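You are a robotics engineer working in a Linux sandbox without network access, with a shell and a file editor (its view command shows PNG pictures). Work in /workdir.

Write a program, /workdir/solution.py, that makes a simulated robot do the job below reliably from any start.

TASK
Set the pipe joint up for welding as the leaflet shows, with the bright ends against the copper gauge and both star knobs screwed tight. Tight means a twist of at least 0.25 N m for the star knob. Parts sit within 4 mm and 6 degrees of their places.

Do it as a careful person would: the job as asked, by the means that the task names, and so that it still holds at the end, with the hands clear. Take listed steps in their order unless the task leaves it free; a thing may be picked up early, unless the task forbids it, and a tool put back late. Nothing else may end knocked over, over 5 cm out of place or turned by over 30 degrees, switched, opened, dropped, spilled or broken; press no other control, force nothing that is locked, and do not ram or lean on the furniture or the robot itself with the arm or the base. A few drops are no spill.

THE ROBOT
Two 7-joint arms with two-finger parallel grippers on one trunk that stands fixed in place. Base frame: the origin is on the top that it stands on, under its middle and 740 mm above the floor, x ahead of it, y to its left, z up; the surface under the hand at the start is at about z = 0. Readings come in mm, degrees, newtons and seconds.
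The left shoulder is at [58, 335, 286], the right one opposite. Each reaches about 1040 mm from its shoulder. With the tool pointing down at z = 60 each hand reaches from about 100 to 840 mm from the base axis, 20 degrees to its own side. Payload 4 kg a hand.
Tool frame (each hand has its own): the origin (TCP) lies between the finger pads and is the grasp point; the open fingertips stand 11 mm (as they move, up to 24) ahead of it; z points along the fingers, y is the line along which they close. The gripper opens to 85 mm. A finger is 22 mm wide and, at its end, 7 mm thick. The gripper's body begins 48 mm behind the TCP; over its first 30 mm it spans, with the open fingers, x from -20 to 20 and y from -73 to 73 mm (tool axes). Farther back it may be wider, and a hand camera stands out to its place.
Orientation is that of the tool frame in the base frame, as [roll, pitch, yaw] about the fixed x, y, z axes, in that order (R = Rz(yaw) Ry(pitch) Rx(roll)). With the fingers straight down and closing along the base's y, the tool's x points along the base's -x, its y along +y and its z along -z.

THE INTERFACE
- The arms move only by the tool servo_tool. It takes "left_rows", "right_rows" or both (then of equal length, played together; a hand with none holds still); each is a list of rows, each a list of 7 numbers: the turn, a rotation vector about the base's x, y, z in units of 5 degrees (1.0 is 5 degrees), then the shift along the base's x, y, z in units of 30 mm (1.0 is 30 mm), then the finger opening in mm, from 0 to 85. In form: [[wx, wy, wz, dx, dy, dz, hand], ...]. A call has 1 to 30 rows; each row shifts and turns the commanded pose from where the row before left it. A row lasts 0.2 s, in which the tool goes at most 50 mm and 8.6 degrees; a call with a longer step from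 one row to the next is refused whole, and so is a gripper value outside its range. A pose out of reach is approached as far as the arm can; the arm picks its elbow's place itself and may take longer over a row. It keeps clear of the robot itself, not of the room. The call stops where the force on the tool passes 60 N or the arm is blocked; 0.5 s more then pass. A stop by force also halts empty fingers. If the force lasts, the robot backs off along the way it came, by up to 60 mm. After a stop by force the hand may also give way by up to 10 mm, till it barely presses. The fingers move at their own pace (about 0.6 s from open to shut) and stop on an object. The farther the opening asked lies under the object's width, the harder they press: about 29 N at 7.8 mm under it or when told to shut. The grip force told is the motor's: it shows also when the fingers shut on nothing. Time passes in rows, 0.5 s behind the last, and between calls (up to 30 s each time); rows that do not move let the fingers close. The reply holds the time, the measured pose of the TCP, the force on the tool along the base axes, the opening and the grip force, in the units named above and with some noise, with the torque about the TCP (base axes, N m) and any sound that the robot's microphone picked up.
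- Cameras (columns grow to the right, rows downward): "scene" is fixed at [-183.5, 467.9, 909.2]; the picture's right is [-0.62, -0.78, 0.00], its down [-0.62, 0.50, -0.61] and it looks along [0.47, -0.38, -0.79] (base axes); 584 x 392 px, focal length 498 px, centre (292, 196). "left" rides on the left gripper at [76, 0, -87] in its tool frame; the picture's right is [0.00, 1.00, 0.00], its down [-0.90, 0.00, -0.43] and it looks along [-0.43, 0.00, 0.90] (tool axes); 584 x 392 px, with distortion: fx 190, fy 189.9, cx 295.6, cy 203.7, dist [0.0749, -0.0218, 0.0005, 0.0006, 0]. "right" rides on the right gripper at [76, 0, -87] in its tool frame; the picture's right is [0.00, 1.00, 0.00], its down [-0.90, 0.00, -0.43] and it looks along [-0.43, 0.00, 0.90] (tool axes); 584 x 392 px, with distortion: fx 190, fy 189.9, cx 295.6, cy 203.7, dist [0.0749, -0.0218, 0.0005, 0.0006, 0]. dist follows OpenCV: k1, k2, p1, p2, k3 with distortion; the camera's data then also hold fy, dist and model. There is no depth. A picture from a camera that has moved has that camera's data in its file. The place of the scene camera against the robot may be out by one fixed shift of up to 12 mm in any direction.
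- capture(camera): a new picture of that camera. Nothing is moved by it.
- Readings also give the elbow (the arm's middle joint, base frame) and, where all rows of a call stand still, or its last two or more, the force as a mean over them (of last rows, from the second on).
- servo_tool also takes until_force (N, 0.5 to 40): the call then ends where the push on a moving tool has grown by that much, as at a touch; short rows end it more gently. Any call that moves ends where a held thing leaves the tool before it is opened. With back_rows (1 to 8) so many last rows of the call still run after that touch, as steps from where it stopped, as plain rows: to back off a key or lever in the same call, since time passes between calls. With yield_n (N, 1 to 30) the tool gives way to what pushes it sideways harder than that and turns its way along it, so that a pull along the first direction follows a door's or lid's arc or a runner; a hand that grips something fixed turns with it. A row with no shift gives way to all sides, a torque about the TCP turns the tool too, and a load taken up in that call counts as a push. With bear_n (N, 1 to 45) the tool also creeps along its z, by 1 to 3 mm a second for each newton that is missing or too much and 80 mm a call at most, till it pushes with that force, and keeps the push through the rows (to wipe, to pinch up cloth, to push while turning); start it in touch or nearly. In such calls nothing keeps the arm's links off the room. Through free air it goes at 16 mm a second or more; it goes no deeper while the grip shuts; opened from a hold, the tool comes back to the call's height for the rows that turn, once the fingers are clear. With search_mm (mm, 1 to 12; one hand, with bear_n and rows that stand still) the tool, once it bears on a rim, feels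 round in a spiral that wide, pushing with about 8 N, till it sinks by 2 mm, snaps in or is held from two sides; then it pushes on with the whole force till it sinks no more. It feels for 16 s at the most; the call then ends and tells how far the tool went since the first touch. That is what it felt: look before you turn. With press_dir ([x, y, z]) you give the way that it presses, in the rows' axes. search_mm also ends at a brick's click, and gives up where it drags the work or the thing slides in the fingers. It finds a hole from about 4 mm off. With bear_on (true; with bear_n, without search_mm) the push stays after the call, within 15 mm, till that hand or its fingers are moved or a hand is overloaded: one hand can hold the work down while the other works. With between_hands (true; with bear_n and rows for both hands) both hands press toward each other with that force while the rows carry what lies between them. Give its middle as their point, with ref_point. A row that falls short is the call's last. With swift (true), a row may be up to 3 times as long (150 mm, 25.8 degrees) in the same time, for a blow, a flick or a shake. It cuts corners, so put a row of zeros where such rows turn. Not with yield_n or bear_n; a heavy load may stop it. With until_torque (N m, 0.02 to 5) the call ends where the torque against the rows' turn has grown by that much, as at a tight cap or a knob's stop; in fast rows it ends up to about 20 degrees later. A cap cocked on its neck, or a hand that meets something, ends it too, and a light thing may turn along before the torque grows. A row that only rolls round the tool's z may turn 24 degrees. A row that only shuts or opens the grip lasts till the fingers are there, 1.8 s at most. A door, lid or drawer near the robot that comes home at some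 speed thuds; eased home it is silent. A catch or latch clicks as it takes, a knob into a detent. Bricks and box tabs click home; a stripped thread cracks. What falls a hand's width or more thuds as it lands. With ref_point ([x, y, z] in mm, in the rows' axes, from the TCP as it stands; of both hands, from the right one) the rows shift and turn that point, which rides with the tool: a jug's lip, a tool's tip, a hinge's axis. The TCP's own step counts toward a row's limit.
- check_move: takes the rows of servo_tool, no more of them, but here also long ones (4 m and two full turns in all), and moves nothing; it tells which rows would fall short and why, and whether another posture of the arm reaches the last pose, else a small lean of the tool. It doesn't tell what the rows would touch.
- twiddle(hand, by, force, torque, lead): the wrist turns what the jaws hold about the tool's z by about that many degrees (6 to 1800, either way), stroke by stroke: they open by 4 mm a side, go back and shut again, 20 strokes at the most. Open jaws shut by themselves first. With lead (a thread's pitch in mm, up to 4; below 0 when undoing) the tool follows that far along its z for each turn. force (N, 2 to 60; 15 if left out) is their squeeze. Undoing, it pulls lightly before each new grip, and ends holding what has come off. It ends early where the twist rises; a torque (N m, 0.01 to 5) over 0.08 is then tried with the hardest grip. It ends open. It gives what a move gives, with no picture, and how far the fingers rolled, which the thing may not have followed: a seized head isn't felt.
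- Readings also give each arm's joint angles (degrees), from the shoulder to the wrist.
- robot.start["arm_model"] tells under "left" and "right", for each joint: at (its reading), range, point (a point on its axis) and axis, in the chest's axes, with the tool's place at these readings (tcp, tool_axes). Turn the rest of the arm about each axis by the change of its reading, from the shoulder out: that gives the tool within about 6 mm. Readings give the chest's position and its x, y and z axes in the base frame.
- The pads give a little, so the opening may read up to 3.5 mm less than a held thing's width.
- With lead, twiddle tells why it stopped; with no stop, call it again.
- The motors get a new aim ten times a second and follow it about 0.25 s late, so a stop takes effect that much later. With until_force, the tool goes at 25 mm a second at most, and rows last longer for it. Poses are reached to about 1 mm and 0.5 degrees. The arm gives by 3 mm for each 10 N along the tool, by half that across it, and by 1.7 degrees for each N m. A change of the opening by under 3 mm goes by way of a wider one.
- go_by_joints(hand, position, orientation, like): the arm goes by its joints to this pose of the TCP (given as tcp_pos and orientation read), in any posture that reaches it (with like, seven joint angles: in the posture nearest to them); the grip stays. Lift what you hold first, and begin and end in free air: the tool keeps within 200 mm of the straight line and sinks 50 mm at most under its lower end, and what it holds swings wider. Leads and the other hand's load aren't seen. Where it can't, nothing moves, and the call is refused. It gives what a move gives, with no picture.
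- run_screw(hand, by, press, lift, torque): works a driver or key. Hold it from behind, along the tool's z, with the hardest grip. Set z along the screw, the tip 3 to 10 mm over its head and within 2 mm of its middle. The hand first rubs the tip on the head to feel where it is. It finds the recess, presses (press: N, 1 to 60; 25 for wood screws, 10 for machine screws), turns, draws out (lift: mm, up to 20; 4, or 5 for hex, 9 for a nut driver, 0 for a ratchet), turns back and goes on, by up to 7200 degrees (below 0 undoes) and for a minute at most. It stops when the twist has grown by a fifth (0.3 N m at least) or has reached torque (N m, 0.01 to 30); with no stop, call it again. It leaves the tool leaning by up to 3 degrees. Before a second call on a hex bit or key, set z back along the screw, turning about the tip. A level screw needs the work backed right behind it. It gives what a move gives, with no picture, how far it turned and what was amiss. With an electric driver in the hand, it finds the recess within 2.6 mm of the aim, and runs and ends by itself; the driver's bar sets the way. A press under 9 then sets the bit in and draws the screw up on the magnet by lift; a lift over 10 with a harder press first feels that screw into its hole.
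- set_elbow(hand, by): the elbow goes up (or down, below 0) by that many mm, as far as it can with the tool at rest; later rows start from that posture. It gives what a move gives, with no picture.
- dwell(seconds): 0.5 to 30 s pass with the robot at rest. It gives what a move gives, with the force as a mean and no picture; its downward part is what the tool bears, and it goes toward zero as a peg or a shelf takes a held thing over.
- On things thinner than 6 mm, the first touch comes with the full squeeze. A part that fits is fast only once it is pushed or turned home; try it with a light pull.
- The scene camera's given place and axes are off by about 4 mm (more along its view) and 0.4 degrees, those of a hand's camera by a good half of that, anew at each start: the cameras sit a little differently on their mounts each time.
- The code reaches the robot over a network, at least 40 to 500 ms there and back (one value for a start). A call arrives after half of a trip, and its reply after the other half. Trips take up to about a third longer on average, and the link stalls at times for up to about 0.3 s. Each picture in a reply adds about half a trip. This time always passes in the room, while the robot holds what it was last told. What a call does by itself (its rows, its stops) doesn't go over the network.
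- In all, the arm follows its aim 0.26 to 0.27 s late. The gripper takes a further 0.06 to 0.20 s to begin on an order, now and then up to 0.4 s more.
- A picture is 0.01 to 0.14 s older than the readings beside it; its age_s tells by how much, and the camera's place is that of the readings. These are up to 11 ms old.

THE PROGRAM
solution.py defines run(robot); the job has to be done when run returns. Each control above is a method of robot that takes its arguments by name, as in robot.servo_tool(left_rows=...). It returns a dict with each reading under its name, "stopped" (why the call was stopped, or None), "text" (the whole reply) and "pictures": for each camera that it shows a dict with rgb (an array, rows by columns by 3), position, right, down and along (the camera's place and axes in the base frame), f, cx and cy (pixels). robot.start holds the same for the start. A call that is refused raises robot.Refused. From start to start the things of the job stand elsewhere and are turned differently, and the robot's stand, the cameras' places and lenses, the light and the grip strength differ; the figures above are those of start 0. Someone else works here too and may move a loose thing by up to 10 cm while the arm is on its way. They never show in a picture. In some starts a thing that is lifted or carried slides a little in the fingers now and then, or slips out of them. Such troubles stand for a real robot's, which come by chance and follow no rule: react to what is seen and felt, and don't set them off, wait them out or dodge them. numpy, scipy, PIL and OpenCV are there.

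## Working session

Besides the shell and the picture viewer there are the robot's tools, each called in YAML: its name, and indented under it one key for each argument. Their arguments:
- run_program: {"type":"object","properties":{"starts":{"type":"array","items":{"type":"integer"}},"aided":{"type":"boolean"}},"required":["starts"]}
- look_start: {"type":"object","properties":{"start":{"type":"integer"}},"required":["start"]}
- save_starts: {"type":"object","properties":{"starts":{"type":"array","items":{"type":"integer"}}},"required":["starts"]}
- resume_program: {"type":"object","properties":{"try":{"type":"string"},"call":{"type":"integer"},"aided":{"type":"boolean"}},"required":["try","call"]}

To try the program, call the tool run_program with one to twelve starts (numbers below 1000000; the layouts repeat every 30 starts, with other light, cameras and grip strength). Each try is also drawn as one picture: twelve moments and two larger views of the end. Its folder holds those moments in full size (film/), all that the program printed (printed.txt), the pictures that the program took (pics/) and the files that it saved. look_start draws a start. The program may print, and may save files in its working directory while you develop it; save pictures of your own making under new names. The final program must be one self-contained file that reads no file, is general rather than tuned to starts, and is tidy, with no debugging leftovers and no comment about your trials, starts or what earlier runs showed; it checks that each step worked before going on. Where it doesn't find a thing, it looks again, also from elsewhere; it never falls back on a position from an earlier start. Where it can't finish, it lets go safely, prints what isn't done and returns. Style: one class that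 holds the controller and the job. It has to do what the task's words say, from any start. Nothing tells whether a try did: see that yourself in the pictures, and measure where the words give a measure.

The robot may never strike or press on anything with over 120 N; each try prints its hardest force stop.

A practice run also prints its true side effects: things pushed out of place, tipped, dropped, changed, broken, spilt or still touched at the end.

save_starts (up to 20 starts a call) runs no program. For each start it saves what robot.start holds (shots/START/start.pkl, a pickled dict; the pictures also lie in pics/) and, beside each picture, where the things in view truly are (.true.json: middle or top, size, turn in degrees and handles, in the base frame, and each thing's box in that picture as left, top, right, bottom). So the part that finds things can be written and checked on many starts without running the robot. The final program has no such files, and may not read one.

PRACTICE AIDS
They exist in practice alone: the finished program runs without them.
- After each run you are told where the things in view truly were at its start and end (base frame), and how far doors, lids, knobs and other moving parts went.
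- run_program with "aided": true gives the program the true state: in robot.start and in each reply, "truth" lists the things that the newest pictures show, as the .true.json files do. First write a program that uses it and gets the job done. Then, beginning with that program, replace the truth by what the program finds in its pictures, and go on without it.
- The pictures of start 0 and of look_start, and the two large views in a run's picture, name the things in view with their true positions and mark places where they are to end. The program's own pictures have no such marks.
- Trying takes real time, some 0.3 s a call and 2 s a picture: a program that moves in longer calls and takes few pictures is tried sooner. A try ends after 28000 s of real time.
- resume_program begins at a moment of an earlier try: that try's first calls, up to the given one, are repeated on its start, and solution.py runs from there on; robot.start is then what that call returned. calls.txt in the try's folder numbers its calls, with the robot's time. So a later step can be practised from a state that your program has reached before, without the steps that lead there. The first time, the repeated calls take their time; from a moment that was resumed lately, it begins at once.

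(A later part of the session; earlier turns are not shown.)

resume_program:
  try: "028_start60"
  call: 289

```text
start 60: the program ran to its end; ended at 866 s after 112 calls; force stops 0; side effects: none; picture: runs/030_start60/film.png
truly, at the start (base frame, mm): gold vee block middle [191.0, 185.0, 23.0], turned 65.0 degrees; red stop pin middle [290.0, 481.0, 12.0], turned 156.0 degrees; steel pipe end middle [356.0, 302.0, 30.0], turned 1.0 degrees; blue clamp strap middle [436.0, 304.0, 25.0], turned 1.0 degrees; gold vee block middle [272.0, -200.0, 34.0], turned -89.0 degrees; red stop pin middle [416.0, -332.0, 40.0], turned -95.0 degrees; steel pipe end middle [356.0, -204.0, 30.0], turned -179.0 degrees; blue clamp strap middle [437.0, -203.0, 25.0], turned 1.0 degrees; copper gap gauge middle [434.0, 414.0, 57.0], turned -89.0 degrees; star knob middle [378.0, 463.0, 15.0], turned 154.0 degrees; star knob middle [226.0, -365.0, 12.0], turned -98.0 degrees; leaflet middle [622.0, 18.0, 133.0], turned -90.0 degrees; fixture plate middle [365.0, 50.0, 60.0], turned -90.0 degrees; fixture parts board middle [366.0, 342.0, 14.0], turned -89.0 degrees; fixture parts board middle [368.0, -244.0, 14.0], turned -89.0 degrees; red tape gun middle [509.0, -450.0, 29.0], turned 0.0 degrees
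truly, at the end (base frame, mm): gold vee block middle [351.0, 1.0, 37.0], turned 90.0 degrees; red stop pin middle [350.0, -75.0, 45.0], turned 180.0 degrees; steel pipe end middle [356.0, 302.0, 30.0], turned 1.0 degrees; blue clamp strap middle [436.0, 304.0, 25.0], turned 1.0 degrees; gold vee block middle [350.0, 101.0, 37.0], turned -89.0 degrees; red stop pin middle [350.0, 175.0, 45.0], turned -46.0 degrees; steel pipe end middle [356.0, -204.0, 30.0], turned -179.0 degrees; blue clamp strap middle [437.0, -203.0, 25.0], turned 1.0 degrees; copper gap gauge middle [350.0, 50.0, 78.0], turned -90.0 degrees; star knob middle [378.0, 463.0, 15.0], turned 154.0 degrees; star knob middle [226.0, -365.0, 12.0], turned -98.0 degrees
setback: the grip on the gauge failed
```

```bash
cd /workdir && W=150 ./lg 030 60 | head -40; cp /tmp/solution_025.py solution.py
```

```text
[636 v2 c1] locate gauge False [443.7 338.8 10.5] [(([439.4, 328. , 10.4]), 0.19)]
[636 v2 c1] locate gauge True [443.7 338.8 10.5] [(([314.4, 272.5, 30.9]), 0.46), (([398.5, 273. , 34.9]), 0.38), (([439.4, 328. , 10.4]), 0.19)]
[646 v3 c3] locate gauge False [443.7 338.8 10.5] [(([530.4, 351.6, 17.9]), 0.7), (([439.6, 337.1, 9.5]), 0.18)]
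[650 v4 c5] locate gauge False [530.4 351.6 17.9] [(([529.9, 352.3, 18.7]), 0.96)]
[650 v4 c5] plan gauge right 1 [18.5 2.5 0.7] 3 21 [0.8 0.1 -0.6] [0.5 0. -0.9] 10
[650 v4 c5] push gauge left [466.5 352.2 42.3] [0. -0. -1.] [30. 0.1 0. ] 12
[660 v5 c11] last look [1.5 0.5] 0.53
[669 v5 c15] pushed [38.4 0.4 0.8] [-0.3, 0.0, 0.3] None
[681 v7 c23] locate gauge False [559.9 352.4 18.7] [(([362.9, 279.9, 7.6]), 0.45), (([558.4, 351.6, 18.7]), 0.18)]
[681 v7 c23] locate gauge True [559.9 352.4 18.7] [(([365.1, 280.3, 8.7]), 0.46), (([563.8, 314.4, 51.9]), 0.18), (([558.4, 351.6, 18.7]), 0.18)]
[686 v8 c25] locate gauge False [559.9 352.4 18.7] [(([554.3, 333.1, 3.3]), 0.71)]
[697 v9 c28] locate gauge False [554.3 333.1 3.3] [(([555.1, 332.4, 2.4]), 0.89)]
[697 v9 c28] plan gauge left 2 [38.4 0. 0. 3.2 1.7] 30 48 [-0. -0. -1.] [0. -0. -1.] 28
[709 v10 c34] last look [1. 1.] 0.83
[718 v10 c38] gripped 0.0 22.4 [1.2 0.9 -6.9] [-0.3, 1.8, 6.8]
[722 v10 c40] TROUBLE the grip on the gauge failed
[728 v12 c44] locate gauge False [555.1 332.4 2.4] [(([556.6, 327.2, 2.4]), 0.83)]
[728 v12 c44] plan gauge left 2 [38.9 0.7 0. 1.4 3.2] 30 48 [0. 0. -1.] [0. -0. -1.] 26
[735 v13 c49] last look [0.2 0.2] 0.91
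[743 v13 c52] gripped 29.6 31.4 [-1.4 0.2 -7.2] [0.8, 0.1, 2.8]
[760 v15 c61] in hand 2 0.79 [0.3 -0.2 2.5] [-0.3 -0.9 -0.1]
[793 v17 c75] locate gauge False [613.7 318.1 1.8] [(([613.2, 317.7, 1.4]), 0.93)]
[793 v17 c75] plan gauge left 1 [23.9 1.4 3.2] 30 48 [0.2 -0.4 -0.9] [0. -0.9 -0.5] 12
[807 v18 c82] last look [0.4 0.2] 0.97
[816 v18 c86] gripped 29.2 32.2 [-0.4 0.2 -5.4] [-1.2, -1.0, 3.9]
[839 v20 c95] in hand 2 0.84 [-0. -1.7 0.5] [0.4 -2. -0.3]
[849 v20 c100] touch 3.8 [0.2, -0.6, 0.7]
[851 v20 c101] pressed {} [-1. -0.3 0.6] [-0.4, 0.1, 7.6]
[855 v22 c106] verify gauge [92. 72. 66.] [-1.4 2.7 -0.7] 2.3
[865 v22 c109] end; cpu 8
```

```bash
cd /workdir && cmp solution.py /tmp/solution_025.py && echo same && wc -l solution.py src/*.py && ls runs | tail -20
```

```text
same
  1745 solution.py
   174 src/a_geom.py
   272 src/b_models.py
   371 src/c_vision.py
    81 src/d_world.py
   885 src/e_job.py
   138 src/z_dev.py
  3666 total
025_start53
025_start54
025_start55
025_start56
025_start57
026_start46
026_start49
026_start55
027_start26
028_start60
028_start61
028_start62
028_start63
028_start64
028_start65
028_start66
028_start67
028_start68
029_start68
030_start60
```

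```bash
cd /workdir && W=220 ./lg 029 68 | head -150
```

```text
[376 v2 c1] locate stop pin False [230.8 -364.8 21. ] [(([228.3, -413.9, 19.7]), 0.85), (([226.1, -371.6, 19.5]), 0.04)]
[388 v3 c6] locate stop pin False [228.3 -413.9 19.7] [(([228.4, -414.3, 21.7]), 0.88)]
[388 v3 c6] plan stop pin left 2 [28.6 0.2 1.9 1.7 1.7] 24 42 [-0. -0.3 -1. ] [-0. -0.3 -1. ] 89
[403 v4 c11] last look [0.2 0.4] 0.91
[409 v4 c15] TROUBLE the fingers did not get round the stop pin: stopped in row 8 (left hand): the force on the tool changed by as much as was asked
[422 v6 c22] locate stop pin False [228.4 -414.3 21.7] [(([226.9, -413.3, 20. ]), 0.7)]
[422 v6 c22] plan stop pin left 2 [28.6 0.2 1.9 1.7 1.7] 24 42 [-0. -0.3 -1. ] [-0. -0.3 -1. ] 51
[442 v7 c31] last look [1.5 0.8] 0.89
[448 v7 c35] TROUBLE the fingers did not get round the stop pin: stopped in row 8 (left hand): the force on the tool changed by as much as was asked
[463 v9 c42] locate stop pin False [226.9 -413.3 20. ] [(([228.2, -413.9, 20.7]), 0.82)]
[463 v9 c42] plan stop pin right 2 [31.9 0.9 0.6 4.8 1.7] 62 80 [-0.3 0. -1. ] [-0.1 0.2 -1. ] 89
[476 v10 c48] last look [0.8 0.7] 0.67
[481 v10 c51] gripped 61.9 37.3 [-0.1 -0.7 -0.1] [0.3, -0.5, 0.4]
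[485 v10 c54] STOP servo_tool stopped in row 2 (right hand): the held thing left the tool
[492 v11 c57] posture off right [-63.1 -1.1 0. 133.9 -15.1 56.4 -47.5] [-47.4 -1.5 16. 134.3 -14.6 56.5 -47.7]
[492 v12 c58] locate stop pin False [227. -414. 21.] [(([226.4, -411.1, 19.8]), 0.91)]
[504 v13 c63] locate stop pin False [226.4 -411.1 19.8] [(([226.3, -411. , 22. ]), 0.86)]
[504 v13 c63] plan stop pin right 2 [33.4 2.4 0.6 4.8 1.7] 62 80 [-0.7 0.1 -0.7] [-0.1 0.2 -1. ] 126
[525 v14 c71] last look [2.7 0.2] 0.38
[531 v14 c75] TROUBLE the fingers did not get round the stop pin: stopped in row 7 (right hand): the force on the tool changed by as much as was asked
[542 v16 c81] locate stop pin False [226.3 -411. 22. ] [(([225.5, -410.8, 20.8]), 0.77)]
[542 v16 c81] plan stop pin right 2 [28.5 0.2 0.2 4.4 1.7] 24 42 [0. 0.3 -1. ] [-0.3 -0. -1. ] 87
[542 v16 c81] push stop pin right [211.4 -379.5 42. ] [-0.4 0. -0.9] [149.5 -11.9 0. ] 12
[563 v17 c87] last look [0.5 0.4] 0.65
[577 v17 c92] pushed [96.5 -7.5 2.5] [-1.3, -0.2, 1.1] stopped in row 10 (right hand): the force on the tool changed by as much as was asked
[586 v19 c99] locate stop pin False [375. -422.7 20.8] [(([313.8, -421.8, 20.9]), 0.68), (([372.4, -419.1, 26.2]), 0.07)]
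[599 v20 c105] locate stop pin False [313.8 -421.8 20.9] [(([314. , -421.9, 21.2]), 0.92)]
[599 v20 c105] plan stop pin right 2 [28. 0.2 0.2 4.4 1.7] 24 42 [0. 0.3 -1. ] [-0.3 -0. -1. ] 85
[622 v21 c114] last look [0.4 0.6] 0.88
[628 v21 c118] TROUBLE the fingers did not get round the stop pin: stopped in row 8 (right hand): the force on the tool changed by as much as was asked
[639 v23 c123] locate stop pin False [314. -421.9 21.2] [(([313.9, -421.2, 20.7]), 0.83)]
[639 v23 c123] plan stop pin right 2 [38.6 4.2 1.4 4.8 1.7] 62 71 [-0.3 0. -1. ] [-0.1 0.2 -1. ] 266
[653 v24 c129] last look [0.4 0.6] 0.59
[659 v24 c133] TROUBLE the fingers did not get round the stop pin: stopped in row 8 (right hand): the force on the tool changed by as much as was asked
[663 v26 c137] locate stop pin False [313.9 -421.2 20.7] [(([313.3, -421.5, 20.7]), 0.77), (([406.3, -523.7, 78. ]), 0.52)]
[663 v26 c137] plan stop pin right 2 [38.6 4.2 0.6 4.8 1.7] 62 71 [-0.3 0. -1. ] [-0.1 0.2 -1. ] 263
[663 v26 c137] push stop pin right [331.5 -461.7 51.8] [-0. 0.2 -1. ] [-14.2 47.9 0. ] 12
[684 v27 c143] last look [0.5 0. ] 0.98
[693 v27 c147] pushed [-13. 52.3 5. ] [2.4, -6.9, 11.5] None
[719 v29 c159] locate stop pin False [299.1 -373.6 20.7] [(([308.7, -374. , 12.3]), 0.06)]
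[719 v29 c159] locate stop pin True [299.1 -373.6 20.7] [(([308.7, -374. , 12.3]), 0.06)]
[726 v29 c160] posture off right [-42.5 0.6 0. 132.3 -18.7 51.9 -65.3] [-27.6 0.1 15.3 132.8 -18.7 52.1 -64.9]
[726 v30 c161] locate stop pin False [299.1 -373.6 20.7] [(([308. , -373.1, 14.5]), 0.09)]
[726 v30 c161] locate stop pin True [299.1 -373.6 20.7] [(([308. , -373.1, 14.5]), 0.09)]
[730 v31 c163] locate stop pin False [299.1 -373.6 20.7] [(([305.1, -370.3, 24.5]), 0.07)]
[730 v31 c163] locate stop pin True [299.1 -373.6 20.7] [(([305.1, -370.3, 24.5]), 0.07)]
[733 v32 c165] locate stop pin False [299.1 -373.6 20.7] [(([304.4, -374.6, 28.9]), 0.07)]
[733 v32 c165] locate stop pin True [299.1 -373.6 20.7] [(([304.4, -374.6, 28.9]), 0.07)]
[740 v33 c167] locate stop pin False [299.1 -373.6 20.7] [(([307.4, -369.9, 24.7]), 0.08)]
[740 v33 c167] locate stop pin True [299.1 -373.6 20.7] [(([307.4, -369.9, 24.7]), 0.08)]
[740 v33 c167] TROUBLE the stop pin is not where it was expected
[781 v41 c186] found stop pin [4. -457.2 9.9] 0.79
[781 v41 c186] hunted True
[790 v43 c190] locate stop pin False [4. -457.2 9.9] [(([5. , -455.7, 10.7]), 0.93)]
[790 v43 c190] push stop pin right [51.2 -474.5 27.4] [-0.7 0.2 -0.7] [-28.9 7.9 0. ] 1
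[807 v44 c196] last look [3.8 0.3] 0.8
[807 v44 c196] TROUBLE the stop pin is no longer where it was
[835 v46 c205] locate stop pin False [5. -455.7 10.7] [(([5.3, -456.6, 10.7]), 0.88)]
[835 v46 c205] push stop pin right [51.7 -475. 27. ] [-0.7 0.2 -0.7] [-29. 7.7 0. ] 1
[862 v47 c213] last look [3.3 0.2] 0.82
[868 v47 c215] pushed [-37.5 8.8 0.7] [-0.3, 0.0, 0.1] None
[875 v49 c222] locate stop pin False [-23.7 -448.9 10.7] [(([-33.9, -460.3, 9.9]), 0.9)]
[875 v49 c222] TROUBLE no hand can take the stop pin
[889 v51 c227] locate stop pin False [-33.9 -460.3 9.9] [(([-34. , -460. , 10.9]), 0.86)]
[889 v51 c227] TROUBLE no hand can take the stop pin
[920 v53 c236] locate stop pin False [-34. -460. 10.9] [(([-33.1, -460.9, 11.9]), 0.71)]
[920 v53 c236] TROUBLE no hand can take the stop pin
[937 v55 c241] locate stop pin False [-33.1 -460.9 11.9] [(([-33.5, -460.5, 11.1]), 0.89)]
[937 v55 c241] TROUBLE no hand can take the stop pin
[949 v57 c245] locate stop pin False [-33.5 -460.5 11.1] [(([-33.6, -460.8, 11.1]), 0.64)]
[949 v57 c245] TROUBLE no hand can take the stop pin
[981 v59 c254] locate stop pin False [-33.6 -460.8 11.1] [(([-33.1, -460.6, 11.6]), 0.88)]
[981 v59 c254] TROUBLE no hand can take the stop pin
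[995 v61 c258] locate stop pin False [-33.1 -460.6 11.6] [(([-34.6, -459.7, 9.9]), 0.83)]
[995 v61 c258] TROUBLE no hand can take the stop pin
[1021 v63 c266] locate stop pin False [-34.6 -459.7 9.9] [(([-32.8, -460.6, 12.3]), 0.7)]
[1021 v63 c266] TROUBLE no hand can take the stop pin
[1037 v65 c271] locate stop pin False [-32.8 -460.6 12.3] [(([-33.9, -460.2, 10.7]), 0.9)]
[1037 v65 c271] TROUBLE no hand can take the stop pin
[1048 v67 c275] locate stop pin False [-33.9 -460.2 10.7] [(([-33.5, -460.8, 11.6]), 0.67)]
[1048 v67 c275] TROUBLE no hand can take the stop pin
[1080 v69 c284] locate stop pin False [-33.5 -460.8 11.6] [(([-33.1, -460.9, 11.8]), 0.87)]
[1080 v69 c284] TROUBLE no hand can take the stop pin
[1091 v71 c288] locate stop pin False [-33.1 -460.9 11.8] [(([-34.8, -459.6, 9.8]), 0.84)]
[1091 v71 c288] TROUBLE no hand can take the stop pin
[1110 v71 c292] end; cpu 174
```

```bash
cd /workdir && sed -n 1,470p src/e_job.py
```

```text
# ---------------------------------------------------------------- the job

OTHER = {"left": "right", "right": "left"}
SIGHTS = unit(np.array([(u, v, 1) for u in (0, -0.6, 0.6) for v in (-0.15, -0.55)]))
SURVEY = np.array([(-170, 0, 0), (-190, 300, 0), (-20, 420, 0), (130, 330, 0),
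                   (110, 0, 0), (130, -330, 0), (-20, -420, 0), (-190, -300, 0)], float)
OVER_LEAFLET = box((340,), (-130, 130), (0,))
STANDOFF = 40
SURE = 0.62
MOVE_FEE = 8
PATIENCE = 24


class PipeJointJob:
    """Finds the fixture and its parts with the cameras and puts the joint together."""

    def __init__(self, robot):
        self.robot = robot
        self.readings = robot.start
        self.opening = dict.fromkeys(HANDS, 85.0)
        self.held = dict.fromkeys(HANDS)
        self.tints = {}
        self.mounts = {camera: np.eye(4) for camera in HANDS + ("scene",)}
        self.plate, self.has_bearings, self.sure = None, False, SURE
        self.loose, self.placed, self.decoys, self.tried, self.bumps = [], [], [], [], []
        self.heights = np.full(CELLS.shape[:2], UNSEEN, np.float32)
        self.views = [self.view_of(camera, picture) for camera, picture in robot.start["pictures"].items()]
        self.fine = self.field = self.margins = self.parking = None
        self.update_map(self.views)

    # ------------------------------------------------------------ moving

    def command(self, control, **arguments):
        """Calls a control of the robot and keeps its readings; returns why it stopped, if it did."""
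        self.readings = getattr(self.robot, control)(**arguments)
        return self.readings["stopped"]

    def tool(self, hand):
        return tool_pose(self.readings, hand)

    def joints(self, hand):
        return np.array(self.readings[hand + "_joint angles"], float)

    def balls(self, hand, joints=None):
        """An arm from above its shoulder on, with what it holds, as it stands or in one or many postures."""
        joints = self.joints(hand) if joints is None else joints
        centres, radii = arm_balls(hand, joints)
        load = self.held[hand]
        if load is not None:
            corners = apply(arm_frames(hand, joints)[2] @ load.hold, load.kind.bounds)
            centres, radii = np.concatenate([centres, corners], -2), np.r_[radii, np.full(8, 10)]
        return centres[..., 3:, :], radii[3:]

    def room_for(self, hand, joints, other):
        """The least gap between an arm and the room or the balls of the other arm."""
        balls = self.balls(hand, joints)
        return np.minimum(room_around(self.field, balls), gap_between(balls, other) - 15)

    def route(self, hand, goal):
        """Postures that lead to a goal clear of everything, or None."""
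        nodes, other = waypoints(hand, self.joints(hand), goal), self.balls(OTHER[hand])
        rooms = self.room_for(hand, nodes, other)

        def clear(steps, wanted):
            near_ends = rooms[:2] - 6 + wanted / 60 * np.abs(steps[:, None] - nodes[:2]).max(2)
            return self.room_for(hand, steps, other) > np.minimum(near_ends.min(1), wanted)

        for wanted in (20, 5) if rooms[1] > -10 else ():
            usable = clear(nodes, wanted)
            lengths = (cdist(nodes, nodes, w=(2, 2, 1, 1, 0.5, 0.5, 0.2)) + 30) * np.outer(usable, usable)
            for _ in range(150):
                following, path = dijkstra(lengths, indices=1, return_predecessors=True)[1], [0]
                if following[0] < 0:
                    break
                while path[-1] != 1:
                    path.append(following[path[-1]])
                blocked = [(a, b) for a, b in zip(path, path[1:]) if not clear(np.linspace(
                    nodes[a], nodes[b], int(np.abs(nodes[b] - nodes[a]).max() / 2.5) + 2), wanted).all()]
                if not blocked:
                    return nodes[path]
                for a, b in blocked:
                    lengths[a, b] = lengths[b, a] = 0
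        return None

    def follow(self, hand, path):
        """Goes through postures by the joints, in short hops; a hop that is refused is made in straight bits."""
        for a, b in zip(path, path[1:]):
            hops = np.linspace(a, b, int(np.abs(b - a)[:6].max() / 55) + 2)
            for start, joints in zip(hops, hops[1:]):
                *bits, pose = arm_frames(hand, np.linspace(start, joints, 7)[1:])[2]
                angles = Rotation.from_matrix(pose[:3, :3]).as_euler("xyz", degrees=True)
                try:
                    stopped = self.command("go_by_joints", hand=hand, position=pose[:3, 3].tolist(),
                                           orientation=angles.tolist(), like=joints.tolist())
                except self.robot.Refused:
                    self.note("refused", __import__("sys").exc_info()[1], hand, self.joints(hand), joints)
                    stopped = next(filter(None, (self.glide(hand, bit, until_force=10) for bit in bits + [pose])), None)
                if stopped or apart(self.tool(hand), pose)[0] > 20:
                    raise RuntimeError(f"the {hand} arm was stopped on its way: {stopped}")

    def rest(self, hand):
        """Folds an arm up, after the other one if that lies across its way."""
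        for each in (hand, OTHER[hand], hand):
            done = np.abs(self.parking[each] - self.joints(each))[[1, 3, 5]].max() < 10
            path = None if done else self.route(each, self.parking[each])
            if path is not None:
                self.follow(each, path)
            if each == hand and (done or path is not None):
                return
        raise RuntimeError(f"the {hand} arm has no clear way to its rest")

    def travel(self, hand, tool):
        """Brings the tool to a pose in free air; an idle arm that is in the way folds up first."""
        if tool is None:
            raise RuntimeError(f"there is no room for the {hand} hand")
        goal, other = posture(hand, tool), OTHER[hand]
        path = self.route(hand, goal)
        crowded = gap_between(self.balls(hand, goal), self.balls(other)) < 60
        crossed = (self.tool(other)[1, 3] - tool[1, 3]) * SIDE[hand] > 0
        if (path is None or crowded or crossed) and self.held[other] is None:
            self.rest(other)
            path = self.route(hand, goal)
        if path is None:
            raise RuntimeError(f"the {hand} arm has no clear way")
        self.follow(hand, path)

    def glide(self, hand, goal, step=30.0, **guards):
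        """Moves the tool straight to a pose, by rows of that many mm; returns why it stopped, if it did."""
        now = self.tool(hand)
        way, spin = goal[:3, 3] - now[:3, 3], rotvec(goal @ inv(now))
        count = int(max(norm(way) / step, norm(spin) / 6)) + 1
        row = [*(spin / count / 5).tolist(), *(way / count / 30).tolist(), self.opening[hand]]
        for done in range(0, count, 30):
            stopped = self.command("servo_tool", **{hand + "_rows": [row] * min(30, count - done)}, **guards)
            if stopped:
                return stopped
        return None

    def align(self, hand, goal, step=30.0, **guards):
        """Glides to a pose in free air and corrects what is left."""
        for _ in range(3):
            stopped = self.glide(hand, goal, step, **guards)
            if stopped:
                raise RuntimeError(f"the {hand} hand was stopped: {stopped}")
            distance, angle = apart(self.tool(hand), goal)
            if distance < 0.5 and angle < 0.35:
                return
        if distance > 3 or angle > 2:
            raise RuntimeError(f"the {hand} hand fell short of its aim")

    def set_fingers(self, hand, opening):
        self.opening[hand] = float(min(opening, 85))
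        self.command("servo_tool", **{hand + "_rows": [[0, 0, 0, 0, 0, 0, self.opening[hand]]] * 2})

    def press(self, hand, force, direction=DOWN, **extras):
        rows = [[0, 0, 0, 0, 0, 0, self.opening[hand]]] * 4
        self.command("servo_tool", **{hand + "_rows": rows}, bear_n=force, press_dir=unit(direction).tolist(), **extras)

    def clear_above(self, hand, tool, least=0):
        """The lowest pose over this one at which the arm and its load are free to travel, or None."""
        tools = np.array([shift(z=height) @ tool for height in range(least, 260, 15)])
        joints = posture(hand, tools)
        reached = np.logical_and.accumulate(np.isfinite(joints[:, 0]))
        free = room_around(self.field, self.balls(hand, joints[reached])) > 10
        return tools[free.argmax()] if free.any() else None

    def rise(self, hand):
        """Lifts the hand, and what it holds, straight up into free air."""
        if room_around(self.field, self.balls(hand)) > 5:
            return
        tool = self.tool(hand)
        above = self.clear_above(hand, tool)
        stopped = self.glide(hand, shift(z=80) @ tool if above is None else above, 20)
        if stopped:
            raise RuntimeError(f"the {hand} hand was stopped as it rose: {stopped}")

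    def let_go(self, hand, opening):
        """Opens the fingers a little, draws them back along their line and rises."""
        self.set_fingers(hand, opening)
        self.held[hand] = None
        self.glide(hand, self.tool(hand) @ shift(z=-STANDOFF), 12)
        self.rise(hand)

    # ------------------------------------------------------------ looking

    def view_of(self, camera, picture):
        """A picture with its camera's pose, its colours and the pixels that the robot leaves free."""
        rgb = np.ascontiguousarray(picture["rgb"], np.uint8)
        table = table_pixels(rgb)
        if len(table) > self.tints.get(camera, (200, None))[0]:
            colour = np.median(table, axis=0)
            self.tints[camera] = len(table), TABLE_TINT * colour[1] / colour
        lens = np.diag([picture["f"], picture.get("fy", picture["f"]), 1.0])
        lens[:2, 2] = picture["cx"], picture["cy"]
        view = SimpleNamespace(
            camera=camera, rgb=rgb, screens=(), lens=lens, dist=np.array(picture.get("dist", np.zeros(5)), float),
            nominal=camera_pose(picture), pose=camera_pose(picture) @ self.mounts[camera],
            colours=colour_maps(rgb.astype(np.float32), self.tints.get(camera, (0, np.ones(3)))[1]))
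        view.free = np.where(silhouette(view, robot_solids(self.readings, camera), 2), 0, 255).astype(np.uint8)
        plate = silhouette(view, [] if self.plate is None else [apply(self.plate, PLATE)], 2)
        view.colours["iron"] = np.where(plate, view.colours["grey"].clip(max=127), view.colours["grey"])
        return view

    def look(self, camera):
        return self.view_of(camera, self.robot.capture(camera=camera)["pictures"][camera])

    def viewpoints(self, point, distance, slant, hands, earlier):
        """Tool poses from which a camera sees a point, the best first: (hand, pose, joints, eye)."""
        yaw, lean, sight, farther = (grid.ravel() for grid in np.meshgrid(
            range(0, 360, 30), range(-60, 46, 15), range(len(SIGHTS)), (1, 1.25, 1.6)))
        tools = pointing_down(yaw, lean)
        cameras = tools @ CAMERA_IN_TOOL
        rays = np.einsum("nij,nj->ni", cameras[:, :3, :3], SIGHTS[sight])
        eyes = point - distance * farther[:, None] * rays
        tools[:, :3, 3] = eyes - cameras[:, :3, 3]
        costs = ((angle_of(-rays[:, 2]) - slant) / 15) ** 2 + (lean / 60) ** 2
        costs += 3 * (1 - SIGHTS[sight, 2]) + 5 * (farther - 1)
        for view in earlier:
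            costs += 4 * np.exp(-(norm(rays - unit(point - view.pose[:3, 3]), axis=1) / 0.6) ** 2)
            costs += (cameras[:, :3, 0] @ view.pose[:3, 0]).clip(0) ** 2
        options = []
        for hand in hands:
            joints = posture(hand, tools)
            way = np.abs(joints - self.joints(hand))
            totals = costs + strain(joints) + way.max(1) / 120 + way[:, 0] / 60
            if self.held[OTHER[hand]] and self.held[OTHER[hand]].kind is KNOB:  # small enough to hide behind a finger
                totals += 8 * (rays @ self.tool(OTHER[hand])[:3, 1]) ** 4
            options += [(totals[i], hand, tools[i], joints[i], eyes[i]) for i in np.flatnonzero(totals < 20)]
        return [option[1:] for option in sorted(options, key=FIRST)]

    def inspect(self, point, distance, slant, hands=HANDS, earlier=()):
        """Pictures a point from about that distance and slant, unlike the earlier views; None if it cannot."""
        others = {OTHER[hand]: self.balls(hand, None if self.held[hand] else self.parking[hand]) for hand in HANDS}
        tries = 0
        for hand, tool, joints, eye in self.viewpoints(point, distance, slant, hands, earlier):
            line = np.linspace(eye, point + 100 * unit(eye - point), 12), np.zeros(12)
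            hidden = (height_under(self.fine, line[0]) > np.maximum(line[0][:, 2], UNSEEN)).any()
            if hidden or gap_between(line, others[hand]) < 5 or self.room_for(hand, joints, others[hand]) < 15:
                continue
            try:
                self.travel(hand, tool)
                if self.held[OTHER[hand]] is None and gap_between(line, self.balls(OTHER[hand])) < 50:
                    self.rest(OTHER[hand])
                return self.look(hand)
            except (RuntimeError, self.robot.Refused):
                tries += 1
                self.note(__import__("sys").exc_info()[1])
                if tries > 3:
                    break
        return None

    def note(self, *what):
        pass

    def update_map(self, views=(), without=None):
        """Takes new views into the map and puts the fixture and the parts on it; the fingers may come near one part."""
        parts = self.loose + self.placed
        for view in views:
            carve(self.heights, view, self.plate, parts)
        fixed = [apply(self.plate, solid) for solid in [PLATE] + FITTINGS if self.plate is not None]
        fixed += STANDS + self.bumps
        self.fine = relief(self.heights, fixed + solids_of(part for part in parts if part is not without))
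        self.field = distance_field(self.fine if without is None else relief(self.heights, fixed + solids_of(parts)))
        self.margins = [cv2.dilate(self.fine, disc(2))]
        for more in 3, 5:
            self.margins.append(cv2.dilate(self.margins[-1], disc(more)))
        folded = FOLDED + np.outer(range(-60, 41, 20), np.eye(7)[0])
        self.parking = {hand: folded[np.argmax(room_around(self.field, self.balls(hand, folded)).clip(max=30)
                                               - np.abs(folded[:, 0] + 20) / 10)] for hand in HANDS}

    def survey(self, spots, distance):
        """Pictures these spots from above."""
        for spot in spots:
            view = self.inspect(np.r_[spot[:2], 0], distance, 10)
            if view is not None:
                self.views.append(view)
                self.update_map([view])

    def find_plate(self):
        for spots in ([], [(330, 0)], [(330, -300)], [(330, 300)], [(550, -150), (550, 150)]):
            self.survey(spots, 420)
            rough = guess_plate(self.views)
            if rough is None:
                continue
            self.survey([rough[:3, 3]], 380)
            self.plate = guess_plate(self.views[-1:])
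            if self.plate is not None:
                self.update_map(self.views[-1:])
                return
        raise RuntimeError("the fixture plate was not found")

    def calibrate(self):
        """Measures the plate's pose, and how the cameras sit on the hands, by the plate's holes."""
        sightings = []
        for hand in HANDS:
            views = []
            for x, y in ((0, 0), (-20, 40), (-20, -40), (20, 0), (0, 0)):
                view = self.inspect(apply(self.plate, (x, y, 0)), 230, 20, [hand], views)
                if view is not None:
                    views.append(view)
                    sightings.append((view, *measure_holes(view, self.plate)))
                if sum(len(holes) >= 8 for each, holes, _ in sightings if each.camera == hand) == 3:
                    break
            self.views += views
        if sum(len(holes) >= 8 for _, holes, _ in sightings) < 2:
            raise RuntimeError("the plate's holes could not be measured")
        rough, spread = self.plate, np.r_[20, 20, 0.15, 0.03, 0.03, 5, np.tile([3, 3, 3, 0.3, 0.3, 0.3], 2)]

        def adopt(values):
            self.plate = rough @ nudge(values[:6])
            self.mounts.update(left=nudge(values[6:12]), right=nudge(values[12:]))
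            for view in self.views:
                view.pose = view.nominal @ self.mounts[view.camera]

        def misfit(values):
            adopt(values)
            gaps = [(project(view, apply(self.plate, holes)) - pixels).ravel() for view, holes, pixels in sightings]
            return np.r_[np.concatenate(gaps) / 0.5, values / spread]

        adopt(least_squares(misfit, np.zeros(18), loss="soft_l1", x_scale=spread).x)
        self.note("calibrated", [len(h) for _, h, _ in sightings], self.plate[:3, 3], heading(self.plate[:2, 0]))

    def screens(self, point, but):
        """The solids near a point that can hide a part."""
        others = [part for part in self.loose + self.placed
                  if all(part is not other for other in but) and norm(middle_of(part.kind, part.pose) - point) < 160]
        near_plate = norm(self.plate[:3, 3] - point) < 260
        return solids_of(others) + [apply(self.plate, solid) for solid in [PLATE] + FITTINGS if near_plate]

    def missing(self, kind, parts):
        return len(kind.places) - sum(part.kind is kind for part in parts)

    def take_stock(self, kinds, views, newest):
        """Searches pictures for those parts that are not accounted for; returns whether all are now."""
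        lowest = cv2.erode(self.fine, np.ones((81, 81)))

        def could_lie_at(spot):
            return height_under(lowest, spot) <= PLATE_TOP + 1 and height_under(self.fine, spot) <= UNSEEN and (
                np.abs(apply(inv(self.plate), spot)[:2]) < (450, 700)).all()

        for kind in kinds:
            if not self.missing(kind, self.loose + self.placed):
                continue
            for part in search(kind, views, newest, could_lie_at, thorough=self.has_bearings):
                decoys = [decoy for decoy in self.decoys if decoy.kind is kind and part.score < 0.8]
                if part.score > self.sure and self.missing(kind, self.loose + self.placed) and not any(
                        overlap(part, other) for other in self.loose + self.placed + decoys):
                    self.loose.insert(0, part)
                    self.note("found", kind.name, middle_of(kind, part.pose), round(part.score, 2))
        return not any(self.missing(kind, self.loose + self.placed) for kind in kinds)

    def hunt(self, kinds, views):
        """Pictures the bench from ever new sides until all parts of these kinds are found; returns whether they are."""
        newest = len(views)
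        for spot in apply(self.plate, np.vstack([SURVEY, SURVEY])):
            if newest and self.take_stock(kinds, views, newest):
                return True
            view = self.inspect(spot, 330, 30, HANDS, nearest_views(views, spot, 3))
            newest = int(view is not None)
            views += [view] * newest
        return False

    def sighting(self, part, views):
        """A loose part as the views show it, or None; less proof will do where it was seen before, or grey on grey."""
        kind, spot = part.kind, middle_of(part.kind, part.pose)
        views = screened(views, self.screens(spot, [other for other in self.loose if other.kind is kind]))
        others = [other for other in self.loose + self.placed if other is not part]
        for thorough in (False, True):
            hints = [part.pose]
            if thorough and kind is PIPE and norm(spot - self.plate[:3, 3]) < 300:
                hints += pipes_over(self.plate, views, solids_of(other for other in others if other.kind is kind))
            found = search(kind, views, 2, lambda at: norm(at - spot) < 200, thorough, hints)
            self.note("locate", kind.name, thorough, spot, [(middle_of(kind, each.pose), round(each.score, 2)) for each in found[:3]])
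            for each in sorted(found, key=lambda each: misplaced(kind, each.pose, part.pose)):
                known = part.score > 0 and misplaced(kind, each.pose, part.pose)[0] < 15
                faint = kind.colour == "grey" and apart(each.pose, self.plate)[0] < 160
                least = min(self.sure, SURE - 0.12 * (thorough and (known or faint)))
                if each.score > least and not any(overlap(each, other) for other in others):
                    return each
        return None

    def locate(self, part):
        """Measures a loose part from close by, and from new sides; from farther off while it is not where expected."""
        fresh = 0
        for _ in range(6):
            spot = middle_of(part.kind, part.pose)
            view = self.inspect(spot, 200 if part.score else 280, 30, HANDS, part.views[-4:])
            if view is None:
                part.score = 0
                break
            part.views, fresh = part.views[-4:] + [view], fresh + 1
            if fresh < 2:
                continue
            seen = self.sighting(part, part.views[-min(fresh, 3):])
            expected, part.score = part.score, seen.score if seen else 0
            if seen:
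                part.pose, fresh = seen.pose, 1
                if expected and norm(middle_of(part.kind, part.pose) - spot) < 40:
                    self.refresh_map(part, part.views[-2:])
                    return
        if not part.score:
            self.loose = [other for other in self.loose if other is not part]
            self.decoys.append(part)
        raise RuntimeError(f"the {part.kind.name} is not where it was expected")

    def refresh_map(self, part, views):
        """Maps the ground round a part anew, in case something has been put there."""
        near = np.nonzero(norm(CELLS - middle_of(part.kind, part.pose)[:2], axis=2) < 90)
        ground = np.c_[CELLS[near], self.heights[near]]
        seen = tuple(index[np.all([visible(view, ground) for view in views], axis=0)] for index in near)
        self.heights[seen] = np.maximum(self.heights[seen], 45)
        self.update_map(views, without=part)

    # ------------------------------------------------------------ planning

    def crowding(self, hand, tool, width, opening):
        """A cost for how near the hand comes to things at a pose and on its way there; endless if it would touch."""
        points = np.vstack([apply(tool @ shift(z=-back), hand_points(width, opening))
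                            for back in (0, STANDOFF / 2, STANDOFF)])
        free = sum(over(margin, points) for margin in self.margins)
        if not free or np.isnan(posture(hand, np.array([tool, shift(z=110) @ tool]))).any():
            return np.inf
        centres, radii = (values[3:] for values in arm_balls(hand, posture(hand, tool)))
        if (room_around(self.field, (centres[:-7], radii[:-7])) < 5
                or gap_between((centres, radii), arm_balls(OTHER[hand], self.parking[OTHER[hand]])) < 10
                or self.clear_above(hand, tool @ shift(z=-STANDOFF)) is None):
            return np.inf
        tried = sum(4 if other == hand else 2 for (other, pose), flip in itertools.product(self.tried, END_FOR_END)
                    if np.less(apart(pose @ flip, tool), (8, 20)).all())
        return (3, 0.7, 0)[free - 1] + tried

    def best_stance(self, hand, tools, width, spares, extras=0):
        """The cheapest of these tool poses in which the hand fits: (cost, pose, opening); endless if there is none."""
        costs, best = awkwardness(hand, tools) + extras, (np.inf, None, None)
        for index, (rank, spare) in itertools.product(np.argsort(costs), enumerate(spares)):
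            cost, opening = costs[index] + rank ** 2, min(width + spare, 85)
            if cost < best[0]:
                cost += self.crowding(hand, tools[index], width, opening)
                best = min(best, (cost, tools[index], opening), key=FIRST)
        return best

    def rough_costs(self, kind, pose, fine):
        """The least that each grasp (all holds of one hand, then of the other) can cost on a part at a pose."""
        tools = pose @ kind.twins[:, None] @ kind.holds.tools
        twins, holds = np.nonzero(tools[..., 2, 2] < 0.05)
        costs = np.full((2, *tools.shape[:2]), np.inf)
        costs[:, twins, holds] = [awkwardness(hand, tools[twins, holds]) for hand in HANDS]
        twins, holds = np.nonzero(np.isfinite(costs).any(0))
        costs[:, twins, holds] += np.where(over(fine, apply(tools[twins, holds], kind.holds.corners[holds])), 0, np.inf)
        return costs.min(1).ravel()

    def first_move(self, part, rests, limit):
        """The first of the cheapest moves that take a part to an open place, by way of these rests if need be."""
        kind, holds, places = part.kind, part.kind.holds, self.open_places(part.kind)
        poses, ends = [part.pose] + places + rests, [False] + [True] * len(places) + [False] * len(rests)
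        grasps = list(itertools.product(HANDS, range(len(holds.costs))))
        fees = [MOVE_FEE + holds.costs[hold] + norm(part.pose[:2, 3] - SHOULDER[hand][:2]) / 250
                for hand, hold in grasps]
        costs, stances = np.array([self.rough_costs(kind, pose, self.margins[0]) for pose in poses]), {}
        while True:
            total, chain = cheapest_chain(costs, np.array(fees), ends)
            unchecked = [step for step in chain if step not in stances]
            if total > limit:
                return None
            if not unchecked:
                break
            pose, grasp = step = min(unchecked)
            hand, hold = grasps[grasp]
```

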